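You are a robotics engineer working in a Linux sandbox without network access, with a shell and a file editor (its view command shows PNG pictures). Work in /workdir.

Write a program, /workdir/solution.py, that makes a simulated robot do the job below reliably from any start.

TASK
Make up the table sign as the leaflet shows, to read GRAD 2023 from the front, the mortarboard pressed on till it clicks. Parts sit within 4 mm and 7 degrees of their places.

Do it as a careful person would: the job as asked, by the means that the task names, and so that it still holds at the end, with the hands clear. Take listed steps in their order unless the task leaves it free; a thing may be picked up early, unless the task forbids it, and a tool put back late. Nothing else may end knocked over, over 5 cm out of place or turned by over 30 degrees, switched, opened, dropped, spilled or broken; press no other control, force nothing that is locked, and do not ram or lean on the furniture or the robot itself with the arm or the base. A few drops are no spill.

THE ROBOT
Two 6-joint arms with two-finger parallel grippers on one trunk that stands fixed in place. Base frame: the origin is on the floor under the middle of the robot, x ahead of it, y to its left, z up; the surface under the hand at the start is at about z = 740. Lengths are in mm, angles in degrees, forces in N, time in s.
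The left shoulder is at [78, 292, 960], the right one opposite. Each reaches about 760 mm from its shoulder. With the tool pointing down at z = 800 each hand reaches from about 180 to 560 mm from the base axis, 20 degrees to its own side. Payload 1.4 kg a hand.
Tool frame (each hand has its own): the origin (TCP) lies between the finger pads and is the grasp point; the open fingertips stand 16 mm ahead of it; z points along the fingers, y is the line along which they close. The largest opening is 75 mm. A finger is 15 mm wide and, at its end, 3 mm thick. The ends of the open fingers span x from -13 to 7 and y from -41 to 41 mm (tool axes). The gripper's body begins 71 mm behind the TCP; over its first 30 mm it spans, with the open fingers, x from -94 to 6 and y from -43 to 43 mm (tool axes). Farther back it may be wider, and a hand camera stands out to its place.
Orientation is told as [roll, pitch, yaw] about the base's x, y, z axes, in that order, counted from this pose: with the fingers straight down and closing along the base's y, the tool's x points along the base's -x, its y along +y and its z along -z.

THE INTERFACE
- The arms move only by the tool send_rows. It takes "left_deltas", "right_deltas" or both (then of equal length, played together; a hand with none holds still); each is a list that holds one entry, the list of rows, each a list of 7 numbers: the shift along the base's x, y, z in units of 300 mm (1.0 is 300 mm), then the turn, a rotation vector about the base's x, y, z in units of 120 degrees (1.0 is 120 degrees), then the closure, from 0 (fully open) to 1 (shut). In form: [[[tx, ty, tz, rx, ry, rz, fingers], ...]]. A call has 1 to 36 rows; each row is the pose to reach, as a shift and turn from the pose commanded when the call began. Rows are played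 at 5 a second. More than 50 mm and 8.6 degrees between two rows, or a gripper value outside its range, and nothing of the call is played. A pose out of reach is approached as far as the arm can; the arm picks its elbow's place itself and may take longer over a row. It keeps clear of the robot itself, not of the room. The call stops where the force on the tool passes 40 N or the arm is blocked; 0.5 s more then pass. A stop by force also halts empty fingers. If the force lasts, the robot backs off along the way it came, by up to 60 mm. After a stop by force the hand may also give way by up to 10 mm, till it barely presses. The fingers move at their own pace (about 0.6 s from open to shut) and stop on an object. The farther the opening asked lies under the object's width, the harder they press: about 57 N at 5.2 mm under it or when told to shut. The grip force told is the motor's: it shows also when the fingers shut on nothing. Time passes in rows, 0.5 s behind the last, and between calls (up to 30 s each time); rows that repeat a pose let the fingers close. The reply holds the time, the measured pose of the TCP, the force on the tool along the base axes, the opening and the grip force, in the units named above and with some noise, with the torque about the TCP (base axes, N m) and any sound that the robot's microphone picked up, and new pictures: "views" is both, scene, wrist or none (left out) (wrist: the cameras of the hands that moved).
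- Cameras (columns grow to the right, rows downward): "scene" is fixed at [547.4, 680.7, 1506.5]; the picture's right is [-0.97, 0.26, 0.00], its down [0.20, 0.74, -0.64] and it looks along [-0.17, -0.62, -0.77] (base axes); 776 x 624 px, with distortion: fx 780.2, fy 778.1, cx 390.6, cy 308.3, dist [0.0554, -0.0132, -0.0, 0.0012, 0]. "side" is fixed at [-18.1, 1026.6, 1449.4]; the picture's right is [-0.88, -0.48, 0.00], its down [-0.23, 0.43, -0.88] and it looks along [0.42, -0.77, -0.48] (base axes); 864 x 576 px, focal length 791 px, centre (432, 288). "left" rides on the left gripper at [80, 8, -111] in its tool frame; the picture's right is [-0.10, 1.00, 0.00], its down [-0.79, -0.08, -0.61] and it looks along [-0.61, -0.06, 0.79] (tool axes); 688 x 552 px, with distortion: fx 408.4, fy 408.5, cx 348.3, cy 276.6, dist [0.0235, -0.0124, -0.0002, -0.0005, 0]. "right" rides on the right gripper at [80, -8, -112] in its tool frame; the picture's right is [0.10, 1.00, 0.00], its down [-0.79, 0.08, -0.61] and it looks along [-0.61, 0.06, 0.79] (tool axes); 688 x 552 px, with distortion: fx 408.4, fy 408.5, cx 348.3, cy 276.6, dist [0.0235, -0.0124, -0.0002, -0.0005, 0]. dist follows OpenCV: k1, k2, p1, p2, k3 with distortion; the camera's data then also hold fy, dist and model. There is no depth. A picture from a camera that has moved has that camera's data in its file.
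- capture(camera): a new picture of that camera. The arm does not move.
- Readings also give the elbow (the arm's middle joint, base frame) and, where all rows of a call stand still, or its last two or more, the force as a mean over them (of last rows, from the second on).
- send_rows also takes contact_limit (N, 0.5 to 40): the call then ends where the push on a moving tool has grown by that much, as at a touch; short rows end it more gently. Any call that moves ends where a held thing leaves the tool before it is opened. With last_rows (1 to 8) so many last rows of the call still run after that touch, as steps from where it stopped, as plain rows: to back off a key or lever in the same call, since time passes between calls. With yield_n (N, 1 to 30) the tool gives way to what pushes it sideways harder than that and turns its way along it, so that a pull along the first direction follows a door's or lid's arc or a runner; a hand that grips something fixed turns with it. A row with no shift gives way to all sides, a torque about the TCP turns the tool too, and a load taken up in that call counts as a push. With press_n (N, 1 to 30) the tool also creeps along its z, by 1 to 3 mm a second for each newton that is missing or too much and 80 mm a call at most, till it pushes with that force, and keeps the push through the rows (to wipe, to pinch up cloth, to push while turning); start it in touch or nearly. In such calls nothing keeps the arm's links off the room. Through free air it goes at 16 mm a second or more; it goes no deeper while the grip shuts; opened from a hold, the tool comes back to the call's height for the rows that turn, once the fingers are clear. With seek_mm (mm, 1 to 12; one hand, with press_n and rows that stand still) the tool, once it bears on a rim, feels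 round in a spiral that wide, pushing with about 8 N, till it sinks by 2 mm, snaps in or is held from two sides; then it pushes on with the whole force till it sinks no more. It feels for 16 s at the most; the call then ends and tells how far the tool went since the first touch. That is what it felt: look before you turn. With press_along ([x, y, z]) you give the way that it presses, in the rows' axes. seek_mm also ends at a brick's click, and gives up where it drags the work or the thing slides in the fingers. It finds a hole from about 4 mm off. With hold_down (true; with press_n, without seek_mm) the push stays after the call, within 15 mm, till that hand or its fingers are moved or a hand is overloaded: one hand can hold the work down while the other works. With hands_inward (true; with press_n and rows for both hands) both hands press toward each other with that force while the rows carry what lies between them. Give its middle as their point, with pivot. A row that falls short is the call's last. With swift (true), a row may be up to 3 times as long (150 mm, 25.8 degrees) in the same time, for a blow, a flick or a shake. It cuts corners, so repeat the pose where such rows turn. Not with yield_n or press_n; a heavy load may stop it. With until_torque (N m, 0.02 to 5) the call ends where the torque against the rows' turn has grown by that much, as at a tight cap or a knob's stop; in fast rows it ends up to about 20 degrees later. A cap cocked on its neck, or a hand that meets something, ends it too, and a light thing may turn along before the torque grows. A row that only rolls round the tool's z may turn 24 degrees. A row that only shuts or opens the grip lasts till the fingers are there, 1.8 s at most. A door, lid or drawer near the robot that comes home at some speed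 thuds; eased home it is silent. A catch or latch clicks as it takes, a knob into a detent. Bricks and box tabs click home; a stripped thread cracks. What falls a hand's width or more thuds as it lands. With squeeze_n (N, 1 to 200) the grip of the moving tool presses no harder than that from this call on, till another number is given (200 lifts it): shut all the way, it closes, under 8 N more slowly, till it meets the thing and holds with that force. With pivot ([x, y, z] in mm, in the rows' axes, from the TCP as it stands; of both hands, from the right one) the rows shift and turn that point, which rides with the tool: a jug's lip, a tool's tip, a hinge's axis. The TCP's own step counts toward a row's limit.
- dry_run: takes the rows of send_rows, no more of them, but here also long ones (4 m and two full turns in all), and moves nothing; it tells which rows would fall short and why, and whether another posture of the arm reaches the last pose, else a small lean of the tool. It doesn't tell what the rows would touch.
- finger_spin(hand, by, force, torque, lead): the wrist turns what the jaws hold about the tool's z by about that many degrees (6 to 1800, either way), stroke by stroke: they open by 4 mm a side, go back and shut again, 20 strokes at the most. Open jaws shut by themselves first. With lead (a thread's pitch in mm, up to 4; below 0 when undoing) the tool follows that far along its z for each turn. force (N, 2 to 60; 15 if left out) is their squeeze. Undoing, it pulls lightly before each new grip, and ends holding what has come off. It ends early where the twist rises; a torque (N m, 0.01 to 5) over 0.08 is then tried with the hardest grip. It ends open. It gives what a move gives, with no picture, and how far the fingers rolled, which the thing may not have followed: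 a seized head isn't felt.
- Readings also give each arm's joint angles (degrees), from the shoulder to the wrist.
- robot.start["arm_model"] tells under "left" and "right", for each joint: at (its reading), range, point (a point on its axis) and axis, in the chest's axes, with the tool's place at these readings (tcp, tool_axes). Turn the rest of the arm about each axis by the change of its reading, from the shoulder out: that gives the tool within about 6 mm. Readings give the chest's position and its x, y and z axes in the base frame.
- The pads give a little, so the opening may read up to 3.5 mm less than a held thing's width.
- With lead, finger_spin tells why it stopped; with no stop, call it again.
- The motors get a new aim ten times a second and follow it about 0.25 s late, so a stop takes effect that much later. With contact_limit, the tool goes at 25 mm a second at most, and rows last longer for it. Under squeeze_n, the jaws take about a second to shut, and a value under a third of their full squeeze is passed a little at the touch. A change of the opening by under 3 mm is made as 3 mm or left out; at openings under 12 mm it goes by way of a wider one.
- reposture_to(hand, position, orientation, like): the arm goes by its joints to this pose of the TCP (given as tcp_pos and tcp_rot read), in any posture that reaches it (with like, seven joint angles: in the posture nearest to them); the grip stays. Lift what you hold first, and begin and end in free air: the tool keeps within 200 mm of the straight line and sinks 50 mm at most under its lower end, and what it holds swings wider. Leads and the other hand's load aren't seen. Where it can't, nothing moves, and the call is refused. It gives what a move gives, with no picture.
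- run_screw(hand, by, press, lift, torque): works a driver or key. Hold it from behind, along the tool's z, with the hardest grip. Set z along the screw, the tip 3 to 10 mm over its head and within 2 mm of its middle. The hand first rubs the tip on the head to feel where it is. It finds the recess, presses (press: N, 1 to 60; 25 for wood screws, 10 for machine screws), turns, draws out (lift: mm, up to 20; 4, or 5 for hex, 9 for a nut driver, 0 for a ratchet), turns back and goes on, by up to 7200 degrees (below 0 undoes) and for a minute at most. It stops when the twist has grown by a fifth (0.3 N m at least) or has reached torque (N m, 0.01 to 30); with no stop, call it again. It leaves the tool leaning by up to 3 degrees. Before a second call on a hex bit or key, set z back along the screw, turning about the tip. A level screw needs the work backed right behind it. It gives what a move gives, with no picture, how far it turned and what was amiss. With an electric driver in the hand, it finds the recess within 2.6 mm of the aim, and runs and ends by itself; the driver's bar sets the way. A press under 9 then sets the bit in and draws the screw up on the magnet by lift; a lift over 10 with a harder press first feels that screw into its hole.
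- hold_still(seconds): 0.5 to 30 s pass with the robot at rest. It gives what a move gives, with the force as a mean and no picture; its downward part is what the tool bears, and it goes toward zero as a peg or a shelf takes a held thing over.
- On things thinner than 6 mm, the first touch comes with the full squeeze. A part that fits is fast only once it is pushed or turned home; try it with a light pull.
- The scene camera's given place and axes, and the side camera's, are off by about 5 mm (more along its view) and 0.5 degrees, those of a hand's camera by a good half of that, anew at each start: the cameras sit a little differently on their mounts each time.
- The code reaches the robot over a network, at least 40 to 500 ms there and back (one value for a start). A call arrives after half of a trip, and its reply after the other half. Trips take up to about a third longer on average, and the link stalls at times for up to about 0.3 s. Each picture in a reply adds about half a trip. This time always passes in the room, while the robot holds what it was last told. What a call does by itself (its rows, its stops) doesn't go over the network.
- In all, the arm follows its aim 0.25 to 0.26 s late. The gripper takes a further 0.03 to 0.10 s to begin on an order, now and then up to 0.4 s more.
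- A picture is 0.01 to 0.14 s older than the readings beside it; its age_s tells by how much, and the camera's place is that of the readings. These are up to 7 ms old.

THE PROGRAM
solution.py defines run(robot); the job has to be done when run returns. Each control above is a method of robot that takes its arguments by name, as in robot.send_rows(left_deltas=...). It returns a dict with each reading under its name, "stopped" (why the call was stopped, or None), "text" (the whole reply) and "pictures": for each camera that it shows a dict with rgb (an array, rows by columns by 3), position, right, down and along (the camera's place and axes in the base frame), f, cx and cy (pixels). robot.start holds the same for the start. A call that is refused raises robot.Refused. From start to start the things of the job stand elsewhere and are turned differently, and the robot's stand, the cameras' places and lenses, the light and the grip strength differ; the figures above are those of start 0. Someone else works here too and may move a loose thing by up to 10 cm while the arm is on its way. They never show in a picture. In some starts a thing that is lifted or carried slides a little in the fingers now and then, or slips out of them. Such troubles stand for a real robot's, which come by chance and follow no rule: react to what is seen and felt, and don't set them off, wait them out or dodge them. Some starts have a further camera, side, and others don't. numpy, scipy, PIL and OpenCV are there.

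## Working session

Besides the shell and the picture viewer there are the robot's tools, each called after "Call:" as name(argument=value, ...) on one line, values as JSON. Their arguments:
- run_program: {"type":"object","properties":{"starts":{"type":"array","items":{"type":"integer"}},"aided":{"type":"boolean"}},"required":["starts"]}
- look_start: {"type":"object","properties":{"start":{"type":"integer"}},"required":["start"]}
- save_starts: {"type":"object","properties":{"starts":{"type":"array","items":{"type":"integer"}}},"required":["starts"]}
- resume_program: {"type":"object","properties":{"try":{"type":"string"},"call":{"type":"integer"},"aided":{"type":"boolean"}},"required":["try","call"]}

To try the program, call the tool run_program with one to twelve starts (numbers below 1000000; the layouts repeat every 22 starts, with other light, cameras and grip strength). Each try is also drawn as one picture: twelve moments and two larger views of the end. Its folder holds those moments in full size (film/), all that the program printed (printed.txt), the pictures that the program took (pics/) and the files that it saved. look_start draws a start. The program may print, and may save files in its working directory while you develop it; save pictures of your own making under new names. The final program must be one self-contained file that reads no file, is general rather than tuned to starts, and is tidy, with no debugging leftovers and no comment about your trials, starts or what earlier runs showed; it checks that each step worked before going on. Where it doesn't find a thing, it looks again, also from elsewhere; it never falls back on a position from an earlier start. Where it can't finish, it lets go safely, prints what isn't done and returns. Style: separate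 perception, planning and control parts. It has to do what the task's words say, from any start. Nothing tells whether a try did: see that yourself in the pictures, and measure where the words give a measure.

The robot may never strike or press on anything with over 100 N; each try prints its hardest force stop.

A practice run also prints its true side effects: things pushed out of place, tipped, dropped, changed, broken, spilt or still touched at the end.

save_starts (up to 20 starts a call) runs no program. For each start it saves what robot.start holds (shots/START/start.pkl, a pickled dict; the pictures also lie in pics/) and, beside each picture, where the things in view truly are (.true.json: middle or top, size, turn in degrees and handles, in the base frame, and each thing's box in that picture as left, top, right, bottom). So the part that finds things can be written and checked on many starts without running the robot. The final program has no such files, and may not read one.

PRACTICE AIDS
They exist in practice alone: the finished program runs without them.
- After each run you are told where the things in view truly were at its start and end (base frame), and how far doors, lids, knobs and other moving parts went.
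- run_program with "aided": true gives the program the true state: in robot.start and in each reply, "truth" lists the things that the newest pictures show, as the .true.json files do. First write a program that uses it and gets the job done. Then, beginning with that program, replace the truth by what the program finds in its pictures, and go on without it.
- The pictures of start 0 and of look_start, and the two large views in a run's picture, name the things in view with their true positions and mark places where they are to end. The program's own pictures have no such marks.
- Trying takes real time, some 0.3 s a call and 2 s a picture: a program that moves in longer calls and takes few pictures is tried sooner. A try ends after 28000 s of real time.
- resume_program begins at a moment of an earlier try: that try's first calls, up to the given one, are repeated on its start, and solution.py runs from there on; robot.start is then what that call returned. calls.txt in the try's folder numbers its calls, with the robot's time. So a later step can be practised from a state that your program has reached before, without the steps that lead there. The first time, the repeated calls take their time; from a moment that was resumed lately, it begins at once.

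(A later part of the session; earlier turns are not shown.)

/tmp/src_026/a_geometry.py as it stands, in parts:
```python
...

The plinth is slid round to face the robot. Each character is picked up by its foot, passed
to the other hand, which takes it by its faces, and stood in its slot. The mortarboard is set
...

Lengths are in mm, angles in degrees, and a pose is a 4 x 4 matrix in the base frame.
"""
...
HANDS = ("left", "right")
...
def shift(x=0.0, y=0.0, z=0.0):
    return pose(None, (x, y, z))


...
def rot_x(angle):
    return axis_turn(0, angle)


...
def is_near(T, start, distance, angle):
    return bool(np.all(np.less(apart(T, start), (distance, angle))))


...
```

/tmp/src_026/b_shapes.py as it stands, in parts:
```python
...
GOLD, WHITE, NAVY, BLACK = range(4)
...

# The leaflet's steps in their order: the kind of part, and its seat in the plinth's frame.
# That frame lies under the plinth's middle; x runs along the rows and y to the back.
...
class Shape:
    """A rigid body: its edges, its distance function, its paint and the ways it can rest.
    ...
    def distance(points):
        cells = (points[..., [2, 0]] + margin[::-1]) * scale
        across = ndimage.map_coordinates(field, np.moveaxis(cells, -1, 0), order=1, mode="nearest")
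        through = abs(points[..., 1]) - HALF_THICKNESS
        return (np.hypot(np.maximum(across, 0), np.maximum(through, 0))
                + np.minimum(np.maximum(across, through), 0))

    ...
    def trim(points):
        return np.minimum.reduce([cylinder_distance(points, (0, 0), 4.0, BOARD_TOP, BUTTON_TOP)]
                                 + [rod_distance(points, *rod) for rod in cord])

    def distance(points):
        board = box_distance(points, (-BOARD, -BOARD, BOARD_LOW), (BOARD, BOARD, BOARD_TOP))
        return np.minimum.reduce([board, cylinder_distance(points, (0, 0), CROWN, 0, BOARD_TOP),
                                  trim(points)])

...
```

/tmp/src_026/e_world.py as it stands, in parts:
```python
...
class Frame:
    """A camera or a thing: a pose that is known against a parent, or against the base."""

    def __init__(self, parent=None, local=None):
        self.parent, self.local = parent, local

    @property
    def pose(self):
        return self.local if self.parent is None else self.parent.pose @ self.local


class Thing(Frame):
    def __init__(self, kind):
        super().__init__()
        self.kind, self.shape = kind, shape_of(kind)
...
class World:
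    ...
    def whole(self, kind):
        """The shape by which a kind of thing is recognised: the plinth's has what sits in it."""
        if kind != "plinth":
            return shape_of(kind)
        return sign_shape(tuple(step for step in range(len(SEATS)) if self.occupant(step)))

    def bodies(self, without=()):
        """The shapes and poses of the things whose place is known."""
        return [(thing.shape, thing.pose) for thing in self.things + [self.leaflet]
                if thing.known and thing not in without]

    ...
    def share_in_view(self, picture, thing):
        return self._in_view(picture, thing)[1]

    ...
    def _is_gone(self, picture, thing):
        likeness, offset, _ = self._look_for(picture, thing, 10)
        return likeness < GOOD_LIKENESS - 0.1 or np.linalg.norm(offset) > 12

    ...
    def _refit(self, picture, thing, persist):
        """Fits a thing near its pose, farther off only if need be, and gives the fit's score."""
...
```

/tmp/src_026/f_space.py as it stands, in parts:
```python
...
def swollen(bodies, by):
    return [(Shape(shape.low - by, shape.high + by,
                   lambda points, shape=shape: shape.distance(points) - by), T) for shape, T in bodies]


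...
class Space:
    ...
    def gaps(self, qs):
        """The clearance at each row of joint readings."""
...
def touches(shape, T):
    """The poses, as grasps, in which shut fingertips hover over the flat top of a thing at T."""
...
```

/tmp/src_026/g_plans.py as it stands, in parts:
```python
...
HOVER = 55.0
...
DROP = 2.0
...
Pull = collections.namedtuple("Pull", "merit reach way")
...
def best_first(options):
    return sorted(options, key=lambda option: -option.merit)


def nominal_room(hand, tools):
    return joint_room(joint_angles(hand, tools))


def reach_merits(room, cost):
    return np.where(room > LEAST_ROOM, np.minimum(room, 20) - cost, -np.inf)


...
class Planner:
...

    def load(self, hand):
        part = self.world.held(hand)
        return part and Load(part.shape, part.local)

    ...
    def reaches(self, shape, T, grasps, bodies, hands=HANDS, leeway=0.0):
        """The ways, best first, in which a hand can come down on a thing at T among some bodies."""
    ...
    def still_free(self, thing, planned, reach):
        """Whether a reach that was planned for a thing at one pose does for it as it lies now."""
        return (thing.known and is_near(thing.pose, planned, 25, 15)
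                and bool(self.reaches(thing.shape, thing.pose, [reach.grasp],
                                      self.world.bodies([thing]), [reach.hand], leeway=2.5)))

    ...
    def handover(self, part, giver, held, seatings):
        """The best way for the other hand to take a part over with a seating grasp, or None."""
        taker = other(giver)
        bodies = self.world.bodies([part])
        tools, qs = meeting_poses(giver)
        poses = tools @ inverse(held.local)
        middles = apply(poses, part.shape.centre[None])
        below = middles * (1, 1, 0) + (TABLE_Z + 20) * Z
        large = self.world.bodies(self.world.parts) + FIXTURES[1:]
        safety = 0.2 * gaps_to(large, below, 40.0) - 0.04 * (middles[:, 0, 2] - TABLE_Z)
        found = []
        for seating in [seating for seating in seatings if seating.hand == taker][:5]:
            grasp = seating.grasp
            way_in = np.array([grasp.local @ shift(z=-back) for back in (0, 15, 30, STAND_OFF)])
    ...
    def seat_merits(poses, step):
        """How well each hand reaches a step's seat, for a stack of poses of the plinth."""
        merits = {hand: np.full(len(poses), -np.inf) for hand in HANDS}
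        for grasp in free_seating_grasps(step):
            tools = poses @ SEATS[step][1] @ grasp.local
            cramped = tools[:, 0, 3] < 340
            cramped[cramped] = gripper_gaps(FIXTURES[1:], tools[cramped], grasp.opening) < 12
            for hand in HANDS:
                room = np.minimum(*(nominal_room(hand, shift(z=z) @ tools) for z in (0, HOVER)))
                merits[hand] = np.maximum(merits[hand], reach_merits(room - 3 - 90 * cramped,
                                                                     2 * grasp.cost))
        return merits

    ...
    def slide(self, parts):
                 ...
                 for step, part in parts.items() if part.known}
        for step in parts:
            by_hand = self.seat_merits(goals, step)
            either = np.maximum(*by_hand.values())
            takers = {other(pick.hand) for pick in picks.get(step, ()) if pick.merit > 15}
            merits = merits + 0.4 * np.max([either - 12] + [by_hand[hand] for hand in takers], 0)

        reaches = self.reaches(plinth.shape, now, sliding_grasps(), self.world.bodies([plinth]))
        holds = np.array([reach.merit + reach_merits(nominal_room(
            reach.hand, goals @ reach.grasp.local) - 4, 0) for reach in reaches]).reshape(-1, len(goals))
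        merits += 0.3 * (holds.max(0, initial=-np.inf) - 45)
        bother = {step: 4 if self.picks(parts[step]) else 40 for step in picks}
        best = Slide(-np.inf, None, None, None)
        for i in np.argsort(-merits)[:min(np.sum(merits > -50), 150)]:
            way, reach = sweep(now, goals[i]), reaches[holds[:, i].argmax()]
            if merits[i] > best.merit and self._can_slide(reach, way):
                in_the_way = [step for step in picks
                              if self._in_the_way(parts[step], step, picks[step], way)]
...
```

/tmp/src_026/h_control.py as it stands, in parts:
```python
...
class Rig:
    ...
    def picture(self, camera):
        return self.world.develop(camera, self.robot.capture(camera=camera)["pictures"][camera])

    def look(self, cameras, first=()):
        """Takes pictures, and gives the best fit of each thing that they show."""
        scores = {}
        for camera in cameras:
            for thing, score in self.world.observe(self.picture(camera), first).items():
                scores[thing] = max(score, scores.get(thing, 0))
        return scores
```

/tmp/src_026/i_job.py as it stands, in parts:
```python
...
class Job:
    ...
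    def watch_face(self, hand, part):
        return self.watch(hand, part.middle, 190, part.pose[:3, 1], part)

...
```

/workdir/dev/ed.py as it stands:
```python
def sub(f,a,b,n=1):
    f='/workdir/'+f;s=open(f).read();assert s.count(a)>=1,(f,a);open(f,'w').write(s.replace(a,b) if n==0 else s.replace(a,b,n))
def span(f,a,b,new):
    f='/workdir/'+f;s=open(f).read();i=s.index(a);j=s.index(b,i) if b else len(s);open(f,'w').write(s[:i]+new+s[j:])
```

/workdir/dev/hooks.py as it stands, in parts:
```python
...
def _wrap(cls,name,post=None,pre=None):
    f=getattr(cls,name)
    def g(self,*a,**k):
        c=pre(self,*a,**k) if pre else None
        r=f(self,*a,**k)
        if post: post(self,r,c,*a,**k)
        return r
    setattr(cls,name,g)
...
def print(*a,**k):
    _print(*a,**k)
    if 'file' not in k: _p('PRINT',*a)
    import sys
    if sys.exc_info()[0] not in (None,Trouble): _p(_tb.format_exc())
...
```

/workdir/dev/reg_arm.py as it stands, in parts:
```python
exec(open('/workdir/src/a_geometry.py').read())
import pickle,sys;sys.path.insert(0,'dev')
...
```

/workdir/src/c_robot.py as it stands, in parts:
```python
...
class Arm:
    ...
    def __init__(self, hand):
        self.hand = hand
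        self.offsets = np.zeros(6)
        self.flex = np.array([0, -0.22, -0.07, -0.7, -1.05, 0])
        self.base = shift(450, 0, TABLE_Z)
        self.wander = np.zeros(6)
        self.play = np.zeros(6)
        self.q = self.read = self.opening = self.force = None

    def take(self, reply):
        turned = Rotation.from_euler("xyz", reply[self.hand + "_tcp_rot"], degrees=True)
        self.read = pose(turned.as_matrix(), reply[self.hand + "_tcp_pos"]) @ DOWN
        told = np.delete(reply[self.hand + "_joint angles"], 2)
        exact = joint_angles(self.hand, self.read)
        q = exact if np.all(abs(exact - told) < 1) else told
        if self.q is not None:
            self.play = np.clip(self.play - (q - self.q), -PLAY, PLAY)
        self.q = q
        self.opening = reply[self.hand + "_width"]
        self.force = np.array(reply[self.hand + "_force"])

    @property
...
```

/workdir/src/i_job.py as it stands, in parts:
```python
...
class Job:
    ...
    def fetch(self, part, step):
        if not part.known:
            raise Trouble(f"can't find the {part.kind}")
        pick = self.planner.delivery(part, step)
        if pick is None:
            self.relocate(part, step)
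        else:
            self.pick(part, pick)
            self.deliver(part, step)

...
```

```bash
cd /workdir; cat src/h_control.py; cat dev/build.py; cat dev/hooks.py
```

```text
# ======================================================================================
# Control
# ======================================================================================

# The longest shift and turn of a row.
BRISK, STEADY, GENTLE = (36.0, 7.5), (14.0, 3.0), (4.0, 1.0)
MOST_ROWS = 36


class Trouble(Exception):
    """A step didn't work."""


def friction_lag(hand, q, way):
    """How far friction keeps each joint behind its aim as it turns one way or the other."""
    load = abs(gravity_levers(hand, q))
    return ((0.16, 0, 0, 0.26, 0.28, 0.22)
            + load * np.where(way > 0, (0, 0.28, 0.21, 0.3, 0.3, 0), (0, 0.4, 0.31, 0.3, 0.3, 0)))


def spaced(start, end, pose_at, pace):
    """The points of a straight line at which the tool's poses are no more than a row apart."""
    count = 1
    while True:
        points = np.linspace(start, end, count + 1)
        poses = [pose_at(point) for point in points]
        excess = np.max([np.divide(apart(a, b), pace) for a, b in zip(poses, poses[1:])])
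        if excess <= 1:
            return list(points[1:])
        count = max(count + 1, int(count * excess))


class Rig:
    """Moves the arms and takes pictures, and keeps the world up to date with the replies."""

    def __init__(self, robot, world, planner):
        self.robot, self.world, self.planner, self.arms = robot, world, planner, world.arms
        self._guess_aims()
        self.openings = dict.fromkeys(HANDS, FULL_OPENING)
        self.widths = {}
        self.clicked = False

    def _guess_aims(self):
        """Rows count from the last aim. At the start and after a stop, that is only roughly known."""
        self.aims = {hand: arm.read for hand, arm in self.arms.items()}
        self.aim_is_exact = dict.fromkeys(HANDS, False)

    def _take(self, reply):
        self.world.take(reply)
        self.clicked |= any(word in str(reply.get("heard")) for word in ("click", "snap"))
        for hand in HANDS:
            part = self.world.held(hand)
            if part is not None and abs(self.arms[hand].opening - self.widths[hand]) > 4:
                self.world.lose(part)
                raise Trouble(f"the {part.kind} slipped from the {hand} hand")

    def play(self, hand, poses):
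        """Sends the aim through some poses, as they are read."""
        for first in range(0, len(poses), MOST_ROWS):
            chunk = poses[first:first + MOST_ROWS]
            steps = np.array([difference(T, self.aims[hand]) for T in chunk])
            closure = np.full(len(chunk), 1 - self.openings[hand] / FULL_OPENING)
            rows = np.c_[steps[:, :3] / 300, steps[:, 3:] / 120, closure]
            reply = self.robot.send_rows(**{hand + "_deltas": [rows.tolist()]})
            self.aims[hand] = chunk[-1]
            stop = reply["stopped"] or next((key for key in reply if "out of reach" in key), None)
            try:
                self._take(reply)
            finally:
                if stop:
                    self._guess_aims()
            if stop:
                raise Trouble(f"the {hand} arm didn't get there: {stop}")

    def _follow(self, hand, qs):
        """Moves through joint readings, aiming ahead of each joint by its friction."""
        last = self.arms[hand].q
        lead = np.nan_to_num(joint_angles(hand, self.aims[hand]) - last)
        if not np.all(joint_room(np.array(qs)) > -10):
            raise Trouble(f"the {hand} arm can't reach")
        aims = []
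        for q in qs:
            way = np.sign(q - last) * (abs(q - last) > 0.03)
            lag = friction_lag(hand, q, way)
            lead = np.where(way == 0, lead, way * np.clip(way * lead, 0.9 * lag, 2.2 * lag))
            last = np.where(way == 0, last, q)
            aims.append(tool_pose(hand, last + lead))
        poses, before = [], self.aims[hand]
        for aim in aims:
            poses += [between(before, aim, share)
                      for share in spaced(0, 1, functools.partial(between, before, aim), (48, 8.4))]
            before = aim
        self.play(hand, poses + poses[-1:] * 2)

    def ease_off(self, hand):
        """Sets a hand's aim outright to the pose that it has, so that it presses on nothing."""
        T = self.arms[hand].read
        orientation = Rotation.from_matrix((T @ DOWN)[:3, :3]).as_euler("xyz", degrees=True)
        try:
            reply = self.robot.reposture_to(hand=hand, position=T[:3, 3].tolist(),
                                            orientation=orientation.tolist())
        except self.robot.Refused:
            return
        self.aims[hand], self.aim_is_exact[hand] = T, True
        self._take(reply)

    def travel(self, hand, q, opening=None):
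        """Goes to joint readings by a free route, opening as asked on the way."""
        arm = self.arms[hand]
        if not self.aim_is_exact[hand] and arm.pose[2, 3] > TABLE_Z + 40:
            self.ease_off(hand)
        opening = self.openings[hand] if opening is None else opening
        route = self.planner.route(hand, q, max(opening, arm.opening))
        if route is None:
            raise Trouble(f"no free route for the {hand} arm")
        self.openings[hand] = opening
        qs, pose_at = [], functools.partial(tool_pose, hand)
        for start, end in zip([arm.q, *route], route):
            leg = [start] + spaced(start, end, pose_at, BRISK)
            qs += [0.65 * start + 0.35 * leg[1], *leg[1:-1], 0.35 * leg[-2] + 0.65 * end, end]
        self._follow(hand, qs)

    def park(self, hand):
        """Takes a hand out of the way, after the other if that one bars it."""
        if abs(self.arms[hand].q - PARKED).max() > 3:
            if self.planner.route(hand, PARKED, self.arms[hand].opening) is None:
                self.travel(other(hand), PARKED)
            self.travel(hand, PARKED)

    def glide(self, hand, T, pace=STEADY):
        """Moves the tool in a straight line to a true pose."""
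        arm = self.arms[hand]
        pose_at = functools.partial(between, arm.pose, T)
        shares = [0.0] + spaced(0, 1, pose_at, pace)
        shares.insert(-1, 0.3 * shares[-2] + 0.7)
        qs = arm.angles(np.array([pose_at(share) for share in shares]))
        self._follow(hand, list(qs[1:] - qs[0] + arm.q))

    def settle(self, hand, T, tolerance, point=(0.0, 0.0, 0.0), slack=1.0):
        """Glides to a pose, and corrects till a point of the tool is within a tolerance of its place.

        Its height may be off by slack times as much.
        """
        for count in range(6):
            now = self.arms[hand].pose
            miss = np.linalg.norm((apply(now, point) - apply(T, point)) / (1, 1, slack))
            if miss < tolerance * (1 + 0.1 * count) and apart(now, T)[1] < 0.6 + tolerance / 2:
                return
            if count >= 2 and apart(now, T)[0] > 14 - 1.5 * count:
                raise Trouble(f"the {hand} hand is held up")
            self.glide(hand, T)

    def drag(self, hand, T):
        """Glides to a pose against a load, aiming beyond it by as much as the tool falls short."""
        arm, aim = self.arms[hand], T
        for _ in range(3):
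            self.glide(hand, aim)
            aim = nudged(aim, difference(T, arm.pose))
            if is_near(arm.pose, T, 10, 4) or not joint_room(arm.angles(aim)) > 0:
                return

    def stroke(self, hand, way, depth=20.0):
        """Bears down with the fingertips, draws them along, and eases off."""
        corners = [shift(*offset) @ self.aims[hand] for offset in (0 * Z, -depth * Z, way - depth * Z, way)]
        self.play(hand, [between(a, b, share) for a, b in zip(corners, corners[1:])
                         for share in spaced(0, 1, functools.partial(between, a, b), GENTLE) + [1]])

    def set_opening(self, hand, opening):
        self.openings[hand] = opening
        self.play(hand, [self.aims[hand]] * 4)

    def grip(self, hand, width):
        """Shuts the fingers, and tells whether they hold something of that width."""
        self.set_opening(hand, 0.0)
        self.widths[hand] = self.arms[hand].opening
        return -5 < self.widths[hand] - width < 2.5

    def _aim_for_force(self, hand, point):
        """The function from a force at a point of the tool to the aim that exerts it."""
        q, aim = self.arms[hand].q, joint_angles(hand, self.aims[hand])
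        return lambda force: tool_pose(hand, aim + joint_leads(hand, q, point, force))

    def wiggle(self, hand, point, down=7.0, sideways=0.7):
        """Pushes down lightly at a point of the tool while urging it round in circles."""
        aim = self._aim_for_force(hand, point)
        shares = np.clip(np.minimum(np.arange(24) / 6, np.arange(21, -3, -1) / 3), 0, 1)
        self.play(hand, [aim(apply(rot_z(45 * i), share * np.array([sideways, 0, -down])))
                         for i, share in enumerate(shares)])

    def press(self, hand, point, forces):
        """Presses straight down with one force after another till something clicks; eases off."""
        aim = self._aim_for_force(hand, point)

        def ramp(start, end):
            count = int(abs(end - start) / 2.5) + 2
            return [aim(-force * Z) for force in np.linspace(start, end, count)]

        self.clicked = False
        try:
            for before, force in zip((0, *forces), forces):
                self.play(hand, ramp(before, force) + ramp(force, force))
                if self.clicked:
                    break
            self.play(hand, ramp(force, 0) + ramp(0, 0))
        except Trouble:
            self.ease_off(hand)
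            if not self.clicked:
                raise

    def picture(self, camera):
        return self.world.develop(camera, self.robot.capture(camera=camera)["pictures"][camera])

    def look(self, cameras, first=()):
        """Takes pictures, and gives the best fit of each thing that they show."""
        scores = {}
        for camera in cameras:
            for thing, score in self.world.observe(self.picture(camera), first).items():
                scores[thing] = max(score, scores.get(thing, 0))
        return scores
"""build.py [d|x] [snap=RUN:CALL] [exp=FILE] [code lines...]"""
import glob,sys,base64,zlib
s=''.join(open(f).read() for f in sorted(glob.glob('/workdir/src/*.py')))
if len(sys.argv)>1:
    s+=f"\nDRAW={'d' in sys.argv[1]}\nJOBSTEPS='survey glance start_afresh come_down watch_face move_plinth relocate lay_down hand_over seat insert inspect give_up'.split()\n"
    for a in sys.argv[2:]:
        if a.startswith('snap='):
            r,c=a[5:].split(':');s+=f"SNAP={base64.b64encode(zlib.compress(open(f'/workdir/runs/{r}/s{int(c):04d}.pkl','rb').read()))!r}\nSNAP_CALL={c}\n"
        elif a.startswith('exp='): s+=f"EXPERIMENT={open(a[4:]).read()!r}\n"
        else: s+=a+'\n'
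    s+=open('/workdir/dev/hooks.py').read()
open('/workdir/solution.py','w').write(s);compile(s,'s','exec')


# ---- DEV HOOKS
import time as _time, pickle as _pickle, traceback as _tb
np.set_printoptions(precision=1,suppress=True,linewidth=250)
_KIND={'sign plinth':'plinth','mortarboard':'cap','g-shaped letter':'G','r-shaped letter':'R','a-shaped letter':'A','d-shaped letter':'D','two-shaped numeral':'2','zero-shaped numeral':'0','three-shaped numeral':'3'}
_S={'n':0,'pic':0,'clock':0,'moves':[],'calls':0}
_log=open('log.txt','w')
def _p(*a): print(f"[{_S['calls']} {_S['clock']:.0f}]",*a,file=_log,flush=True)
def _draw(world,pic,scale=1.25,gamma=0.7):
    im=(255*(pic.rgb[...,::-1]/255.)**gamma).astype(np.uint8)
    im=cv2.resize(im,None,fx=scale,fy=scale,interpolation=cv2.INTER_CUBIC)
    back=inverse(world.cameras[pic.camera].pose)
    for t in world.things:
        if not t.known: continue
        T=back@t.pose;o=visible_outline(pic,t.shape,T,world._screens(pic,[t]))
        if len(o.points)==0: continue
        px,n,_=project_outline(pic,o,T);off,w=nearest_edges(pic,px,n,1.5)
        for p,ok in zip(px[::2],((w>0)&(abs(off)<0.8))[::2]): cv2.circle(im,tuple(np.round(((p+0.5)*scale-0.5)*16).astype(int)),10,(0,255,0) if ok else (0,0,255),-1,cv2.LINE_AA,4)
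    return im[::-1,::-1] if pic.camera in HANDS else im
def _wrap(cls,name,post=None,pre=None):
    f=getattr(cls,name)
    def g(self,*a,**k):
        c=pre(self,*a,**k) if pre else None
        r=f(self,*a,**k)
        if post: post(self,r,c,*a,**k)
        return r
    setattr(cls,name,g)
def _rel(w,t):
    if not t.known: return '?'
    if t is w.plinth or t.parent is None: return f"{t.middle}@{heading(t.pose[:,0]):.0f}"
    T=inverse(w.plinth.pose)@t.pose if w.plinth.known else t.pose
    s=min((s for k,s in SEATS if k==t.kind),key=lambda s:apart(s,T)[0]);d=difference(T,s)
    return f"seat{d}" if np.linalg.norm(d[:3])<70 else f"held{difference(t.local,_S.get('l0',t.local))}"
def _obs(w,r,c,pic,first=()):
    _S['pic']+=1
    lost=[t.kind for t in w.things if c[0][t] and not t.known];new=[t.kind for t in w.things if not c[0][t] and t.known]
    _p('   pic',_S['pic'],pic.camera,' '.join(f"{t.kind[:2]}{'*' if t in first else ''}:{s:.2f}" for t,s in r.items()),'| MISS' if any(t not in r for t in first) else '',('LOST',lost) if lost else '',('NEW',new) if new else '',' '.join(t.kind+_rel(w,t) for t in first if t is not w.plinth or len(first)==1),f"{_time.process_time()-c[1]:.1f}s")
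    if DRAW: cv2.imwrite(f"o{_S['pic']:03d}_{pic.camera}.jpg",_draw(w,pic),[1,80])
_wrap(World,'observe',_obs,lambda w,*a,**k:({t:t.known for t in w.things},_time.process_time()))
_wrap(World,'attach',lambda w,r,c,part,*a:_S.update(l0=part.local))
_wrap(World,'confirm',lambda w,r,c,pic,t:_p('   confirm',t.kind,r))
def _gl(rig,r,c,hand,T,*a,**k):
    arm=rig.arms[hand];_p('   glide',hand[0],f"{apart(c,T)[0]:.1f} err",difference(arm.pose,T),'F',arm.force,'w',arm.opening)
_wrap(Rig,'glide',_gl,lambda rig,hand,*a,**k:rig.arms[hand].pose)
_wrap(Rig,'travel',lambda rig,r,c,hand,q,*a:_p('   travel',hand[0],q.round(),'err',(rig.arms[hand].q-q).round(2).tolist(),rig.arms[hand].pose[:3,3]))
_wrap(Rig,'grip',lambda rig,r,c,hand,w:_p('   grip',hand[0],w,rig.arms[hand].opening,r,'moved',difference(rig.arms[hand].pose,c)),lambda rig,hand,w:rig.arms[hand].pose)
_wrap(Rig,'press',lambda rig,r,c,hand,*a,**k:_p('   press',hand[0],a,k,'moved',difference(rig.arms[hand].pose,c),'F',rig.arms[hand].force),lambda rig,hand,*a,**k:rig.arms[hand].pose)
_wrap(Rig,'wiggle',lambda rig,r,c,hand,*a,**k:_p('   wiggle',hand[0],'moved',difference(rig.arms[hand].pose,c),'F',rig.arms[hand].force),lambda rig,hand,*a,**k:rig.arms[hand].pose)
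def _gname(g):
    L=g.local;p=apply(L,9*Z)
    return f"{'xyz'[np.argmax(abs(L[:3,1]))]}{p.round().astype(int).tolist()}z{L[:3,2].round(2).tolist()}c{np.sign(L[2,0]):+.0f}o{g.opening:.0f}"
def _nm(x):
    if isinstance(x,Thing): return x.kind
    if isinstance(x,Reach): return f"{x.hand} {_gname(x.grasp)} m{x.merit:.0f}"
    if isinstance(x,Handover): return f"{_gname(x.grasp)} m{x.merit:.0f}"
    if isinstance(x,Pull): return f'{x.way} {_nm(x.reach)}'
    if isinstance(x,Slide): return f"goal {x.goal[:2,3]}@{heading(x.goal[:,0]):.0f} clear {x.in_the_way} {x.reach and _nm(x.reach)}"
    return str(x) if isinstance(x,(int,str)) else ''
for _n in JOBSTEPS:
    if hasattr(Job,_n): _wrap(Job,_n,None,lambda job,*a,_n=_n,**k:_p(_n.upper(),*map(_nm,a)))
_wrap(Planner,'slide',lambda pl,r,c,*a,**k:_p('SLIDE',r and _nm(r)))
_wrap(Planner,'pull',lambda pl,r,c,*a,**k:_p('PULLPLAN',r and _nm(r)))
_wrap(World,'find_leaflet',lambda w,r,c,*a:_p('leaflet',w.leaflet.known and (w.leaflet.pose[:2,3],heading(w.leaflet.pose[:,0]))))
class _Robot:
    def __init__(s,robot): s.r=robot;s.start=robot.start;s.Refused=robot.Refused
    def __getattr__(s,name):
        def f(**k):
            if _S['calls']>globals().get('CALL_CAP',1000) or _time.process_time()>globals().get('CPU_CAP',420): raise KeyboardInterrupt('dev cap')
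            r=getattr(s.r,name)(**k);_S['calls']+=1;_S['clock']=r.get('clock',_S['clock'])
            extra=[l for l in r.get('text','').split('\n') if l.split(':')[0] not in r or 'sound' in l]
            if name!='capture' and (r.get('stopped') or any(w in r['text'].lower() for w in ('sound','click','thud','short','felt','sank'))): _p('   !!',name,r.get('stopped'),[l for l in r['text'].split('\n') if not l.startswith(('left','right','chest','clock'))][:6])
            if name!='capture': _S['moves'].append((name,k,{a:b for a,b in r.items() if a not in('pictures','text')},dict(_S['job'].rig.aims) if 'job' in _S else None))
            return r
        return f
_print=print
def print(*a,**k):
    _print(*a,**k)
    if 'file' not in k: _p('PRINT',*a)
    import sys
    if sys.exc_info()[0] not in (None,Trouble): _p(_tb.format_exc())
def _begin(job):
    _S.update(job=job)
_wrap(Job,'run',None,_begin)
_run=run
def run(robot):
    t0=_time.process_time()
    try: _run(_Robot(robot))
    except BaseException: _print(_tb.format_exc()[-600:]);_p(_tb.format_exc())
    _print(f"calls {_S['calls']} pics {_S['pic']} clock {_S['clock']:.0f} cpu {_time.process_time()-t0:.0f}")
    _pickle.dump(_S['moves'],open('moves.pkl','wb'))
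def _owners(job):
    w=job.world;return list(w.arms.values())+w.things+[w.leaflet]+list(w.cameras.values())
def _snap(job,name):
    o=_owners(job);r=job.rig
    st=[{k:(o.index(v) if k=='parent' and v is not None else v) for k,v in x.__dict__.items() if k!='shape'} for x in o]
    _pickle.dump((st,job.world.filter.covariance,{k:getattr(r,k) for k in('aims','aim_is_exact','openings','widths','clicked')},job.grasp and tuple(job.grasp),list(job.world.cameras),_S['pic']),open(f"s{_S['calls']:04d}.pkl",'wb'))
for _n in ('advance','hand_over','seat','insert','pick','lay_down'): _wrap(Job,_n,None,lambda job,*a,_n=_n,**k:_snap(job,_n))
if globals().get('SNAP'):
    import base64 as _b64,zlib as _z
    _init=Job.__init__
    def _restore(job,robot):
        st,cov,rig,grasp,cams,npic=_pickle.loads(_z.decompress(_b64.b64decode(SNAP)))
        robot.start=dict(robot.start,pictures={c:robot.r.capture(camera=c)['pictures'][c] for c in cams})
        global CAMERAS;keep=CAMERAS;CAMERAS=cams
        _init(job,robot);o=_owners(job);CAMERAS=keep
        for x,d in zip(o,st): x.__dict__.update({k:(o[v] if k=='parent' and v is not None else v) for k,v in d.items()})
        job.world.filter.covariance=cov;job.rig.__dict__.update(rig);job.grasp=grasp and Grasp(*grasp);_S.update(pic=npic,calls=SNAP_CALL+len(cams),job=job)
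        job.start=dict(robot.start);job.world.find_leaflet=lambda *a:None
    Job.__init__=_restore
if globals().get('EXPERIMENT'): exec(EXPERIMENT)
```

```bash
cd /workdir; for f in src/*.py; do awk -v f=$f 'length>100{print f":"NR": "length}' $f; done | tr '\n' ' '; echo; python3 - <<'E'
import ast,re,glob,collections
s=''.join(open(f).read() for f in sorted(glob.glob('/workdir/src/*.py')))
t=ast.parse(s)
names=collections.Counter(re.findall(r'[A-Za-z_]\w*',s))
for n in ast.walk(t):
    if isinstance(n,(ast.FunctionDef,ast.ClassDef)) and names[n.name]<2: print('unused def',n.name)
    if isinstance(n,ast.Assign):
        for x in ast.walk(n):
            if isinstance(x,ast.Name) and isinstance(x.ctx,ast.Store) and names[x.id]<2: print('unused',x.id)
            if isinstance(x,ast.Attribute) and isinstance(x.ctx,ast.Store) and len(re.findall(r'\.'+x.attr+r'\b',s))<3: print('attr',x.attr,len(re.findall(r'\.'+x.attr+r'\b',s)))
for f in ast.walk(t):
    if isinstance(f,ast.FunctionDef):
        st={x.id for x in ast.walk(f) if isinstance(x,ast.Name) and isinstance(x.ctx,ast.Store)}|{a.arg for a in f.args.args}
        ld={x.id for x in ast.walk(f) if isinstance(x,ast.Name) and isinstance(x.ctx,ast.Load)}
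        u=st-ld-{'_','self'}
        if u: print(f.name,u)
E
cat dev/ed.py; cat dev/sm.py
```

```text
src/b_shapes.py:44: 101 src/b_shapes.py:94: 101 src/b_shapes.py:170: 102 src/d_vision.py:37: 101 src/d_vision.py:219: 102 src/e_world.py:187: 102 src/e_world.py:288: 102 src/e_world.py:301: 102 src/e_world.py:336: 103 src/e_world.py:347: 101 src/e_world.py:352: 106 src/e_world.py:416: 103 src/e_world.py:434: 105 src/e_world.py:514: 102 src/f_space.py:30: 103 src/g_plans.py:131: 107 src/g_plans.py:218: 102 src/g_plans.py:273: 102 src/g_plans.py:291: 101 src/g_plans.py:317: 101 src/g_plans.py:327: 102 src/g_plans.py:357: 104 src/g_plans.py:369: 105 src/h_control.py:46: 102 src/h_control.py:142: 102 src/h_control.py:166: 108 src/i_job.py:168: 103 src/i_job.py:189: 104 src/i_job.py:366: 105 
attr symmetries 2
attr flex 2
attr force 2
attr force 2
attr lens 2
attr up 2
attr prior 2
def sub(f,a,b,n=1):
    f='/workdir/'+f;s=open(f).read();assert s.count(a)>=1,(f,a);open(f,'w').write(s.replace(a,b) if n==0 else s.replace(a,b,n))
def span(f,a,b,new):
    f='/workdir/'+f;s=open(f).read();i=s.index(a);j=s.index(b,i) if b else len(s);open(f,'w').write(s[:i]+new+s[j:])
import sys,re,glob
for r in sys.argv[1:]:
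  for d in sorted(glob.glob(f'/workdir/runs/{r}*')):
    out=[]
    for l in open(d+'/log.txt'):
        m=re.match(r'\[(\d+) \d+\]\s+(\S+)\s*(.*)',l)
        if not m: continue
        c,k,rest=m.groups()
        if k=='SEAT': out.append(f" {rest.split()[0]}@{c}")
        elif k=='INSERT': out.append('.')
        elif k=='wiggle': out.append('w')
        elif k in('RELOCATE','LAY_DOWN'): out.append(f" {k[:3].lower()}({rest.split()[0]})")
        elif k=='SLIDE': out.append(' slide')
        elif k=='PRINT': out.append(f" <{c}:{rest.replace('Trouble: ','')}>")
        elif k=='pic' and 'LOST' in rest: out.append(f" lost{c}{re.search(r'LOST., (.*?])',rest).group(1)}")
        elif k=='!!': out.append(f' !!{c}')
    print(d.split('/')[-1],''.join(out)[:1500])
```

```bash
cd /workdir; for f in src/*.py; do awk -v f=$f 'length>100{print f":"NR": "$0}' $f; done
```

```text
src/b_shapes.py:44: PRINT = [((75, 167), (195, 215), 1.3), ((-52, 150), (52, 233), 0.55), ((-195, 150), (-77, 215), 0.5),
src/b_shapes.py:94:         """The pose, turned as given, in which the body lies on the table with its middle at x, y."""
src/b_shapes.py:170:                  lambda points: np.where(trim(points) < 0.3, GOLD, BLACK), (np.eye(4), rot_x(180)), 4)
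src/d_vision.py:37:         return np.dstack([cv2.transform(part, mean) / level for part in (dx * dx, dx * dy, dy * dy)])
src/d_vision.py:219:         information, gradient = slopes.T @ (slopes * weights[:, None]), slopes.T @ (offsets * weights)
src/e_world.py:187:         """Takes in the arms' readings; what was learnt of an arm's small errors fades as it moves."""
src/e_world.py:288:                   and picture.camera in (*HANDS, *thing.witnesses) and self._is_gone(picture, thing)):
src/e_world.py:301:         things = [thing for thing in self.things if thing.known and not isinstance(thing.parent, Arm)]
src/e_world.py:336:         shape, own = self.whole(thing.kind), [one for one in self.things if thing in (one, one.parent)]
src/e_world.py:347:         """A vague pose and its covariance, once the thing's look has been matched in the picture."""
src/e_world.py:352:         gain = covariance @ H.T @ np.linalg.inv(H @ covariance @ H.T + thing.shape.grain ** 2 * np.eye(2))
src/e_world.py:416:                 if self.share_in_view(picture, part) < 0.4 or self._refit(picture, part, False) < 0.65:
src/e_world.py:434:         """Whether a close picture bears out what a thing is and how it lies; if not, it is put right."""
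src/e_world.py:514:         """The patch round a spot, and the resting poses of a group's kinds that look most like it."""
src/f_space.py:30:                    lambda points, shape=shape: shape.distance(points) - by), T) for shape, T in bodies]
src/g_plans.py:131:         return best_first(reach._replace(merit=self.random.normal(reach.merit + min(gap, 10), self.unrest))
src/g_plans.py:218:             merits = self.random.normal(np.minimum(room, 25) + safety - 0.01 * travel + seating.merit,
src/g_plans.py:273:         room = np.minimum(*(nominal_room(hand, shift(z=z) @ poses @ grasp.local) for z in (0, HOVER)))
src/g_plans.py:291:             if self.reaches(part.shape, shift(z=DROP) @ poses[i], [grasp], self.world.bodies([part]),
src/g_plans.py:317:         for reach in self.reaches(part.shape, part.pose, touches(part.shape, part.pose), bodies)[:5]:
src/g_plans.py:327:                     found.append(Pull(reach.merit + 0.5 * min(gaps[-1], 40) - 0.15 * far, reach, way))
src/g_plans.py:357:         merits = -0.02 * np.linalg.norm(goals[:, :3, 3] - now[:3, 3], axis=1) - 0.06 * abs(places[:, 2])
src/g_plans.py:369:             reach.hand, goals @ reach.grasp.local) - 4, 0) for reach in reaches]).reshape(-1, len(goals))
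src/h_control.py:46:         """Rows count from the last aim. At the start and after a stop, that is only roughly known."""
src/h_control.py:142:         """Glides to a pose, and corrects till a point of the tool is within a tolerance of its place.
src/h_control.py:166:         corners = [shift(*offset) @ self.aims[hand] for offset in (0 * Z, -depth * Z, way - depth * Z, way)]
src/i_job.py:168:         if isinstance(thing.parent, Arm) and not is_near(inverse(thing.local), self.grasp.local, 7, 8):
src/i_job.py:189:         if thing not in rig.look([hand], [thing]) or not self.planner.still_free(thing, planned, reach):
src/i_job.py:366:             if not part.known or part in self.rig.look(self.watch_face(hand, part), [self.plinth, part]):
```

```bash
cd /workdir; python3 - <<'E'
exec(open('/workdir/dev/ed.py').read())
span('src/a_geometry.py','The plinth is slid round','Lengths are in mm','''If need be, the plinth is first slid to where the hands reach all its seats. Each character is
picked up, passed to the other hand, which takes it by its faces, and stood in its slot. The
mortarboard is set on its peg and pressed home. Every reach is guided by the hand cameras.

''')
f='src/b_shapes.py'
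span(f,'PRINT = [','# The leaflet\'s steps','''PRINT = [((75, 167), (195, 215), 1.3), ((-52, 150), (52, 233), 0.55),
         ((-195, 150), (-77, 215), 0.5), ((78, 8), (202, 102), 0.6), ((-53, 76), (47, 106), 0.6),
         ((-58, 30), (60, 76), 1.1), ((-195, 38), (-76, 88), 1.1), ((40, 275), (198, 295), 0.5),
         ((-198, 120), (-72, 135), 0.4)]

''')
sub(f,'"""The pose, turned as given, in which the body lies on the table with its middle at x, y."""','"""The pose, turned as given, that lays the body on the table with its middle at x, y."""')
sub(f,'''                 lambda points: np.where(trim(points) < 0.3, GOLD, BLACK), (np.eye(4), rot_x(180)), 4)''','''                 lambda points: np.where(trim(points) < 0.3, GOLD, BLACK),
                 rests=(np.eye(4), rot_x(180)), likes=4)''')
f='src/c_robot.py'
sub(f,'self.q = self.read = self.opening = self.force = None','self.q = self.read = self.opening = None')
sub(f,'''        self.force = np.array(reply[self.hand + "_force"])\n''','')
f='src/d_vision.py'
sub(f,'''        return np.dstack([cv2.transform(part, mean) / level for part in (dx * dx, dx * dy, dy * dy)])''','''        products = (dx * dx, dx * dy, dy * dy)
        return np.dstack([cv2.transform(product, mean) / level for product in products])''')
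sub(f,'''        information, gradient = slopes.T @ (slopes * weights[:, None]), slopes.T @ (offsets * weights)''','''        information = slopes.T @ (slopes * weights[:, None])
        gradient = slopes.T @ (offsets * weights)''')
f='src/e_world.py'
sub(f,'''"""Takes in the arms' readings; what was learnt of an arm's small errors fades as it moves."""''','''"""Takes in the readings. What was learnt of an arm's small errors fades as it moves."""''')
sub(f,'''                  and picture.camera in (*HANDS, *thing.witnesses) and self._is_gone(picture, thing)):''','''                  and picture.camera in (*HANDS, *thing.witnesses)
                  and self._is_gone(picture, thing)):''')
sub(f,'''        things = [thing for thing in self.things if thing.known and not isinstance(thing.parent, Arm)]''','''        things = [thing for thing in self.things if thing.known and not thing.in_hand]''')
sub(f,'''    @property
    def known(self):
        return self.local is not None and (self.parent is None or isinstance(self.parent, Arm)
                                           or self.parent.known)
''','''    @property
    def in_hand(self):
        return isinstance(self.parent, Arm)

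    @property
    def known(self):
        return self.local is not None and (self.parent is None or self.in_hand or self.parent.known)
''')
sub(f,'''        shape, own = self.whole(thing.kind), [one for one in self.things if thing in (one, one.parent)]''','''        shape = self.whole(thing.kind)
        own = [one for one in self.things if thing in (one, one.parent)]''')
sub(f,'''"""A vague pose and its covariance, once the thing's look has been matched in the picture."""''','''"""A vague pose and its covariance, once the thing's look is matched in the picture."""''')
sub(f,'''        gain = covariance @ H.T @ np.linalg.inv(H @ covariance @ H.T + thing.shape.grain ** 2 * np.eye(2))''','''        noise = thing.shape.grain ** 2 * np.eye(2)
        gain = covariance @ H.T @ np.linalg.inv(H @ covariance @ H.T + noise)''')
sub(f,'''                if self.share_in_view(picture, part) < 0.4 or self._refit(picture, part, False) < 0.65:''','''                if (self.share_in_view(picture, part) < 0.4
                        or self._refit(picture, part, False) < 0.65):''')
sub(f,'''"""Whether a close picture bears out what a thing is and how it lies; if not, it is put right."""''','''"""Whether a close picture bears out what a thing is and how it lies; puts it right."""''')
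sub(f,'''"""The patch round a spot, and the resting poses of a group's kinds that look most like it."""''','''"""The patch round a spot, and the resting poses of a group's kinds most like it."""''')
f='src/f_space.py'
sub(f,'''    return [(Shape(shape.low - by, shape.high + by,
                   lambda points, shape=shape: shape.distance(points) - by), T) for shape, T in bodies]''','''    def swell(shape):
        return Shape(shape.low - by, shape.high + by, lambda points: shape.distance(points) - by)

    return [(swell(shape), T) for shape, T in bodies]''')
f='src/g_plans.py'
sub(f,'''        return best_first(reach._replace(merit=self.random.normal(reach.merit + min(gap, 10), self.unrest))
''','''        return best_first(reach._replace(merit=self._shaken(reach.merit + min(gap, 10)))
''')
sub(f,'''            merits = self.random.normal(np.minimum(room, 25) + safety - 0.01 * travel + seating.merit,
                                        self.unrest)''','''            merits = self._shaken(np.minimum(room, 25) + safety - 0.01 * travel + seating.merit)''')
sub(f,'''    def load(self, hand):''','''    def _shaken(self, merits):
        return self.random.normal(merits, self.unrest)

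    def load(self, hand):''')
sub(f,'''def reach_merits(''','''def room_to_come_down(hand, tools):
    return np.minimum(nominal_room(hand, tools), nominal_room(hand, shift(z=HOVER) @ tools))


def reach_merits(''')
sub(f,'''        room = np.minimum(*(nominal_room(hand, shift(z=z) @ poses @ grasp.local) for z in (0, HOVER)))''','''        room = room_to_come_down(hand, poses @ grasp.local)''')
sub(f,'''                room = np.minimum(*(nominal_room(hand, shift(z=z) @ tools) for z in (0, HOVER)))
                merits[hand] = np.maximum(merits[hand], reach_merits(room - 3 - 90 * cramped,
                                                                     2 * grasp.cost))''','''                room = room_to_come_down(hand, tools) - 3 - 90 * cramped
                merits[hand] = np.maximum(merits[hand], reach_merits(room, 2 * grasp.cost))''')
sub(f,'''            if self.reaches(part.shape, shift(z=DROP) @ poses[i], [grasp], self.world.bodies([part]),
                            [hand]):''','''            if self.reaches(part.shape, shift(z=DROP) @ poses[i], [grasp],
                            self.world.bodies([part]), [hand]):''')
sub(f,'''        bodies = self.world.bodies([part])
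        found = []
        for reach in self.reaches(part.shape, part.pose, touches(part.shape, part.pose), bodies)[:5]:''','''        bodies, grasps = self.world.bodies([part]), touches(part.shape, part.pose)
        found = []
        for reach in self.reaches(part.shape, part.pose, grasps, bodies)[:5]:''')
sub(f,'''                    found.append(Pull(reach.merit + 0.5 * min(gaps[-1], 40) - 0.15 * far, reach, way))''','''                    merit = reach.merit + 0.5 * min(gaps[-1], 40) - 0.15 * far
                    found.append(Pull(merit, reach, way))''')
sub(f,'''        merits = -0.02 * np.linalg.norm(goals[:, :3, 3] - now[:3, 3], axis=1) - 0.06 * abs(places[:, 2])''','''        distances = np.linalg.norm(goals[:, :3, 3] - now[:3, 3], axis=1)
        merits = -0.02 * distances - 0.06 * abs(places[:, 2])''')
sub(f,'''        holds = np.array([reach.merit + reach_merits(nominal_room(
            reach.hand, goals @ reach.grasp.local) - 4, 0) for reach in reaches]).reshape(-1, len(goals))''','''        holds = [merit + reach_merits(nominal_room(hand, goals @ grasp.local) - 4, 0)
                 for merit, hand, grasp in reaches]
        holds = np.reshape(holds, (-1, len(goals)))''')
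f='src/h_control.py'
sub(f,'''"""Rows count from the last aim. At the start and after a stop, that is only roughly known."""''','''"""Rows count from the last aim, which is only roughly known at first and after a stop."""''')
sub(f,'''"""Glides to a pose, and corrects till a point of the tool is within a tolerance of its place.''','''"""Glides to a pose, and corrects till a point of the tool is within a tolerance of it.''')
sub(f,'''        corners = [shift(*offset) @ self.aims[hand] for offset in (0 * Z, -depth * Z, way - depth * Z, way)]''','''        corners = [shift(*offset) @ self.aims[hand]
                   for offset in (0 * Z, -depth * Z, way - depth * Z, way)]''')
f='src/i_job.py'
sub(f,'''        if isinstance(thing.parent, Arm) and not is_near(''','''        if thing.in_hand and not is_near(''')
sub(f,'''        if thing not in rig.look([hand], [thing]) or not self.planner.still_free(thing, planned, reach):''','''        seen = rig.look([hand], [thing])
        if thing not in seen or not self.planner.still_free(thing, planned, reach):''')
sub(f,'''            if not part.known or part in self.rig.look(self.watch_face(hand, part), [self.plinth, part]):
                return''','''            if not part.known:
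                return
            if part in self.rig.look(self.watch_face(hand, part), [self.plinth, part]):
                return''')
sub('dev/hooks.py',"_wrap(World,'attach'","_wrap(Arm,'take',lambda a,r,c,reply:setattr(a,'force',np.array(reply[a.hand+'_force'])))\n_wrap(World,'attach'")
E
for f in src/*.py; do awk -v f=$f 'length>100{print f":"NR": "$0}' $f; done; python3 dev/build.py d; python3 dev/sm.py 026
```

```text
026_start129  slide rel(2) lay(2) rel(cap) lay(cap) G@79. R@124. A@176. D@223. 2@276. 0@319. 2@362. 3@408.w. cap@450. <477:The sign is made up.>
026_start141  slide rel(cap) lay(cap) G@66. R@114. A@162. D@208. 2@257. 0@304.w 2@349. 3@392. cap@422. <444:The sign is made up.>
026_start200  slide rel(2) lay(2) rel(cap) lay(cap) <41:the plinth isn't where it was> slide G@88. !!120 <120:the R slipped from the left hand> R@152.w. A@205. D@250. 2@295. 0@339. 2@387. 3@431. cap@461. <486:The sign is made up.>
026_start201  slide rel(2) lay(2) G@76. R@124. A@166.w.w.w D@231. 2@277. 0@322. 2@364. 3@406.w rel(cap) lay(cap) cap@459. <481:The sign is made up.>
026_start202  slide G@50. <76:the R isn't where it was> R@105. A@152. D@200. 2@245. 0@285.w 2@329. 3@375. cap@402. <425:The sign is made up.>
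026_start203  slide rel(cap) lay(cap) lost28['plinth'] <28:the plinth isn't where it was> G@55. R@105. A@153.w. D@213. 2@263.w. 0@314. 2@366. 3@407.w. cap@447. <470:The sign is made up.>
026_start204  G@29. rel(R) lay(R) R@96.w A@146. D@192. 2@246. 0@292. 2@339.w. 3@401. cap@436. <461:The sign is made up.>
026_start205  rel(G) lay(G) G@62. R@107. <132:the A isn't where it was> A@159. D@210. 2@254.w 0@300. 2@344.w.w 3@402.w.w rel(cap) lay(cap) cap@464. <486:The sign is made up.>
026_start206  slide rel(R) lay(R) rel(2) lay(2) rel(cap) lay(cap) G@101. !!129 <129:the R slipped from the left hand> R@157. A@202. !!231 <231:the D slipped from the left hand> D@259. 2@304. !!339 <339:the 0 slipped from the left hand> 0@370. 2@413. !!444 <444:the 3 slipped from the right hand> rel(3) <463:the 3 had to be drawn into the open> rel(3) <479:the 3 had to be drawn into the open> 3@516. cap@550. <575:The sign is made up.>
026_start207  slide rel(cap) lay(cap) G@70. R@116. A@166. D@210. 2@260.w. <306:the 0 has slid in the fingers> 0@320.w <355:the 2 has slid in the fingers> 2@369. 3@412. cap@443. <469:The sign is made up.>
026_start208  rel(G) lay(G) G@50.w. R@105. A@152. D@198. 2@240.w 0@284.w 2@330. 3@371.w cap@403. <425:The sign is made up.>
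026_start209  slide rel(2) lay(2) rel(cap) lay(cap) G@90. <126:the R has slid in the fingers> R@140. <146:the R isn't where it should be> R@146. A@191. lost227['3'] D@235. 2@280.w. <324:the 0 has slid in the fingers> 0@341. 2@384. 3@431. cap@461. <484:The sign is made up.>
```

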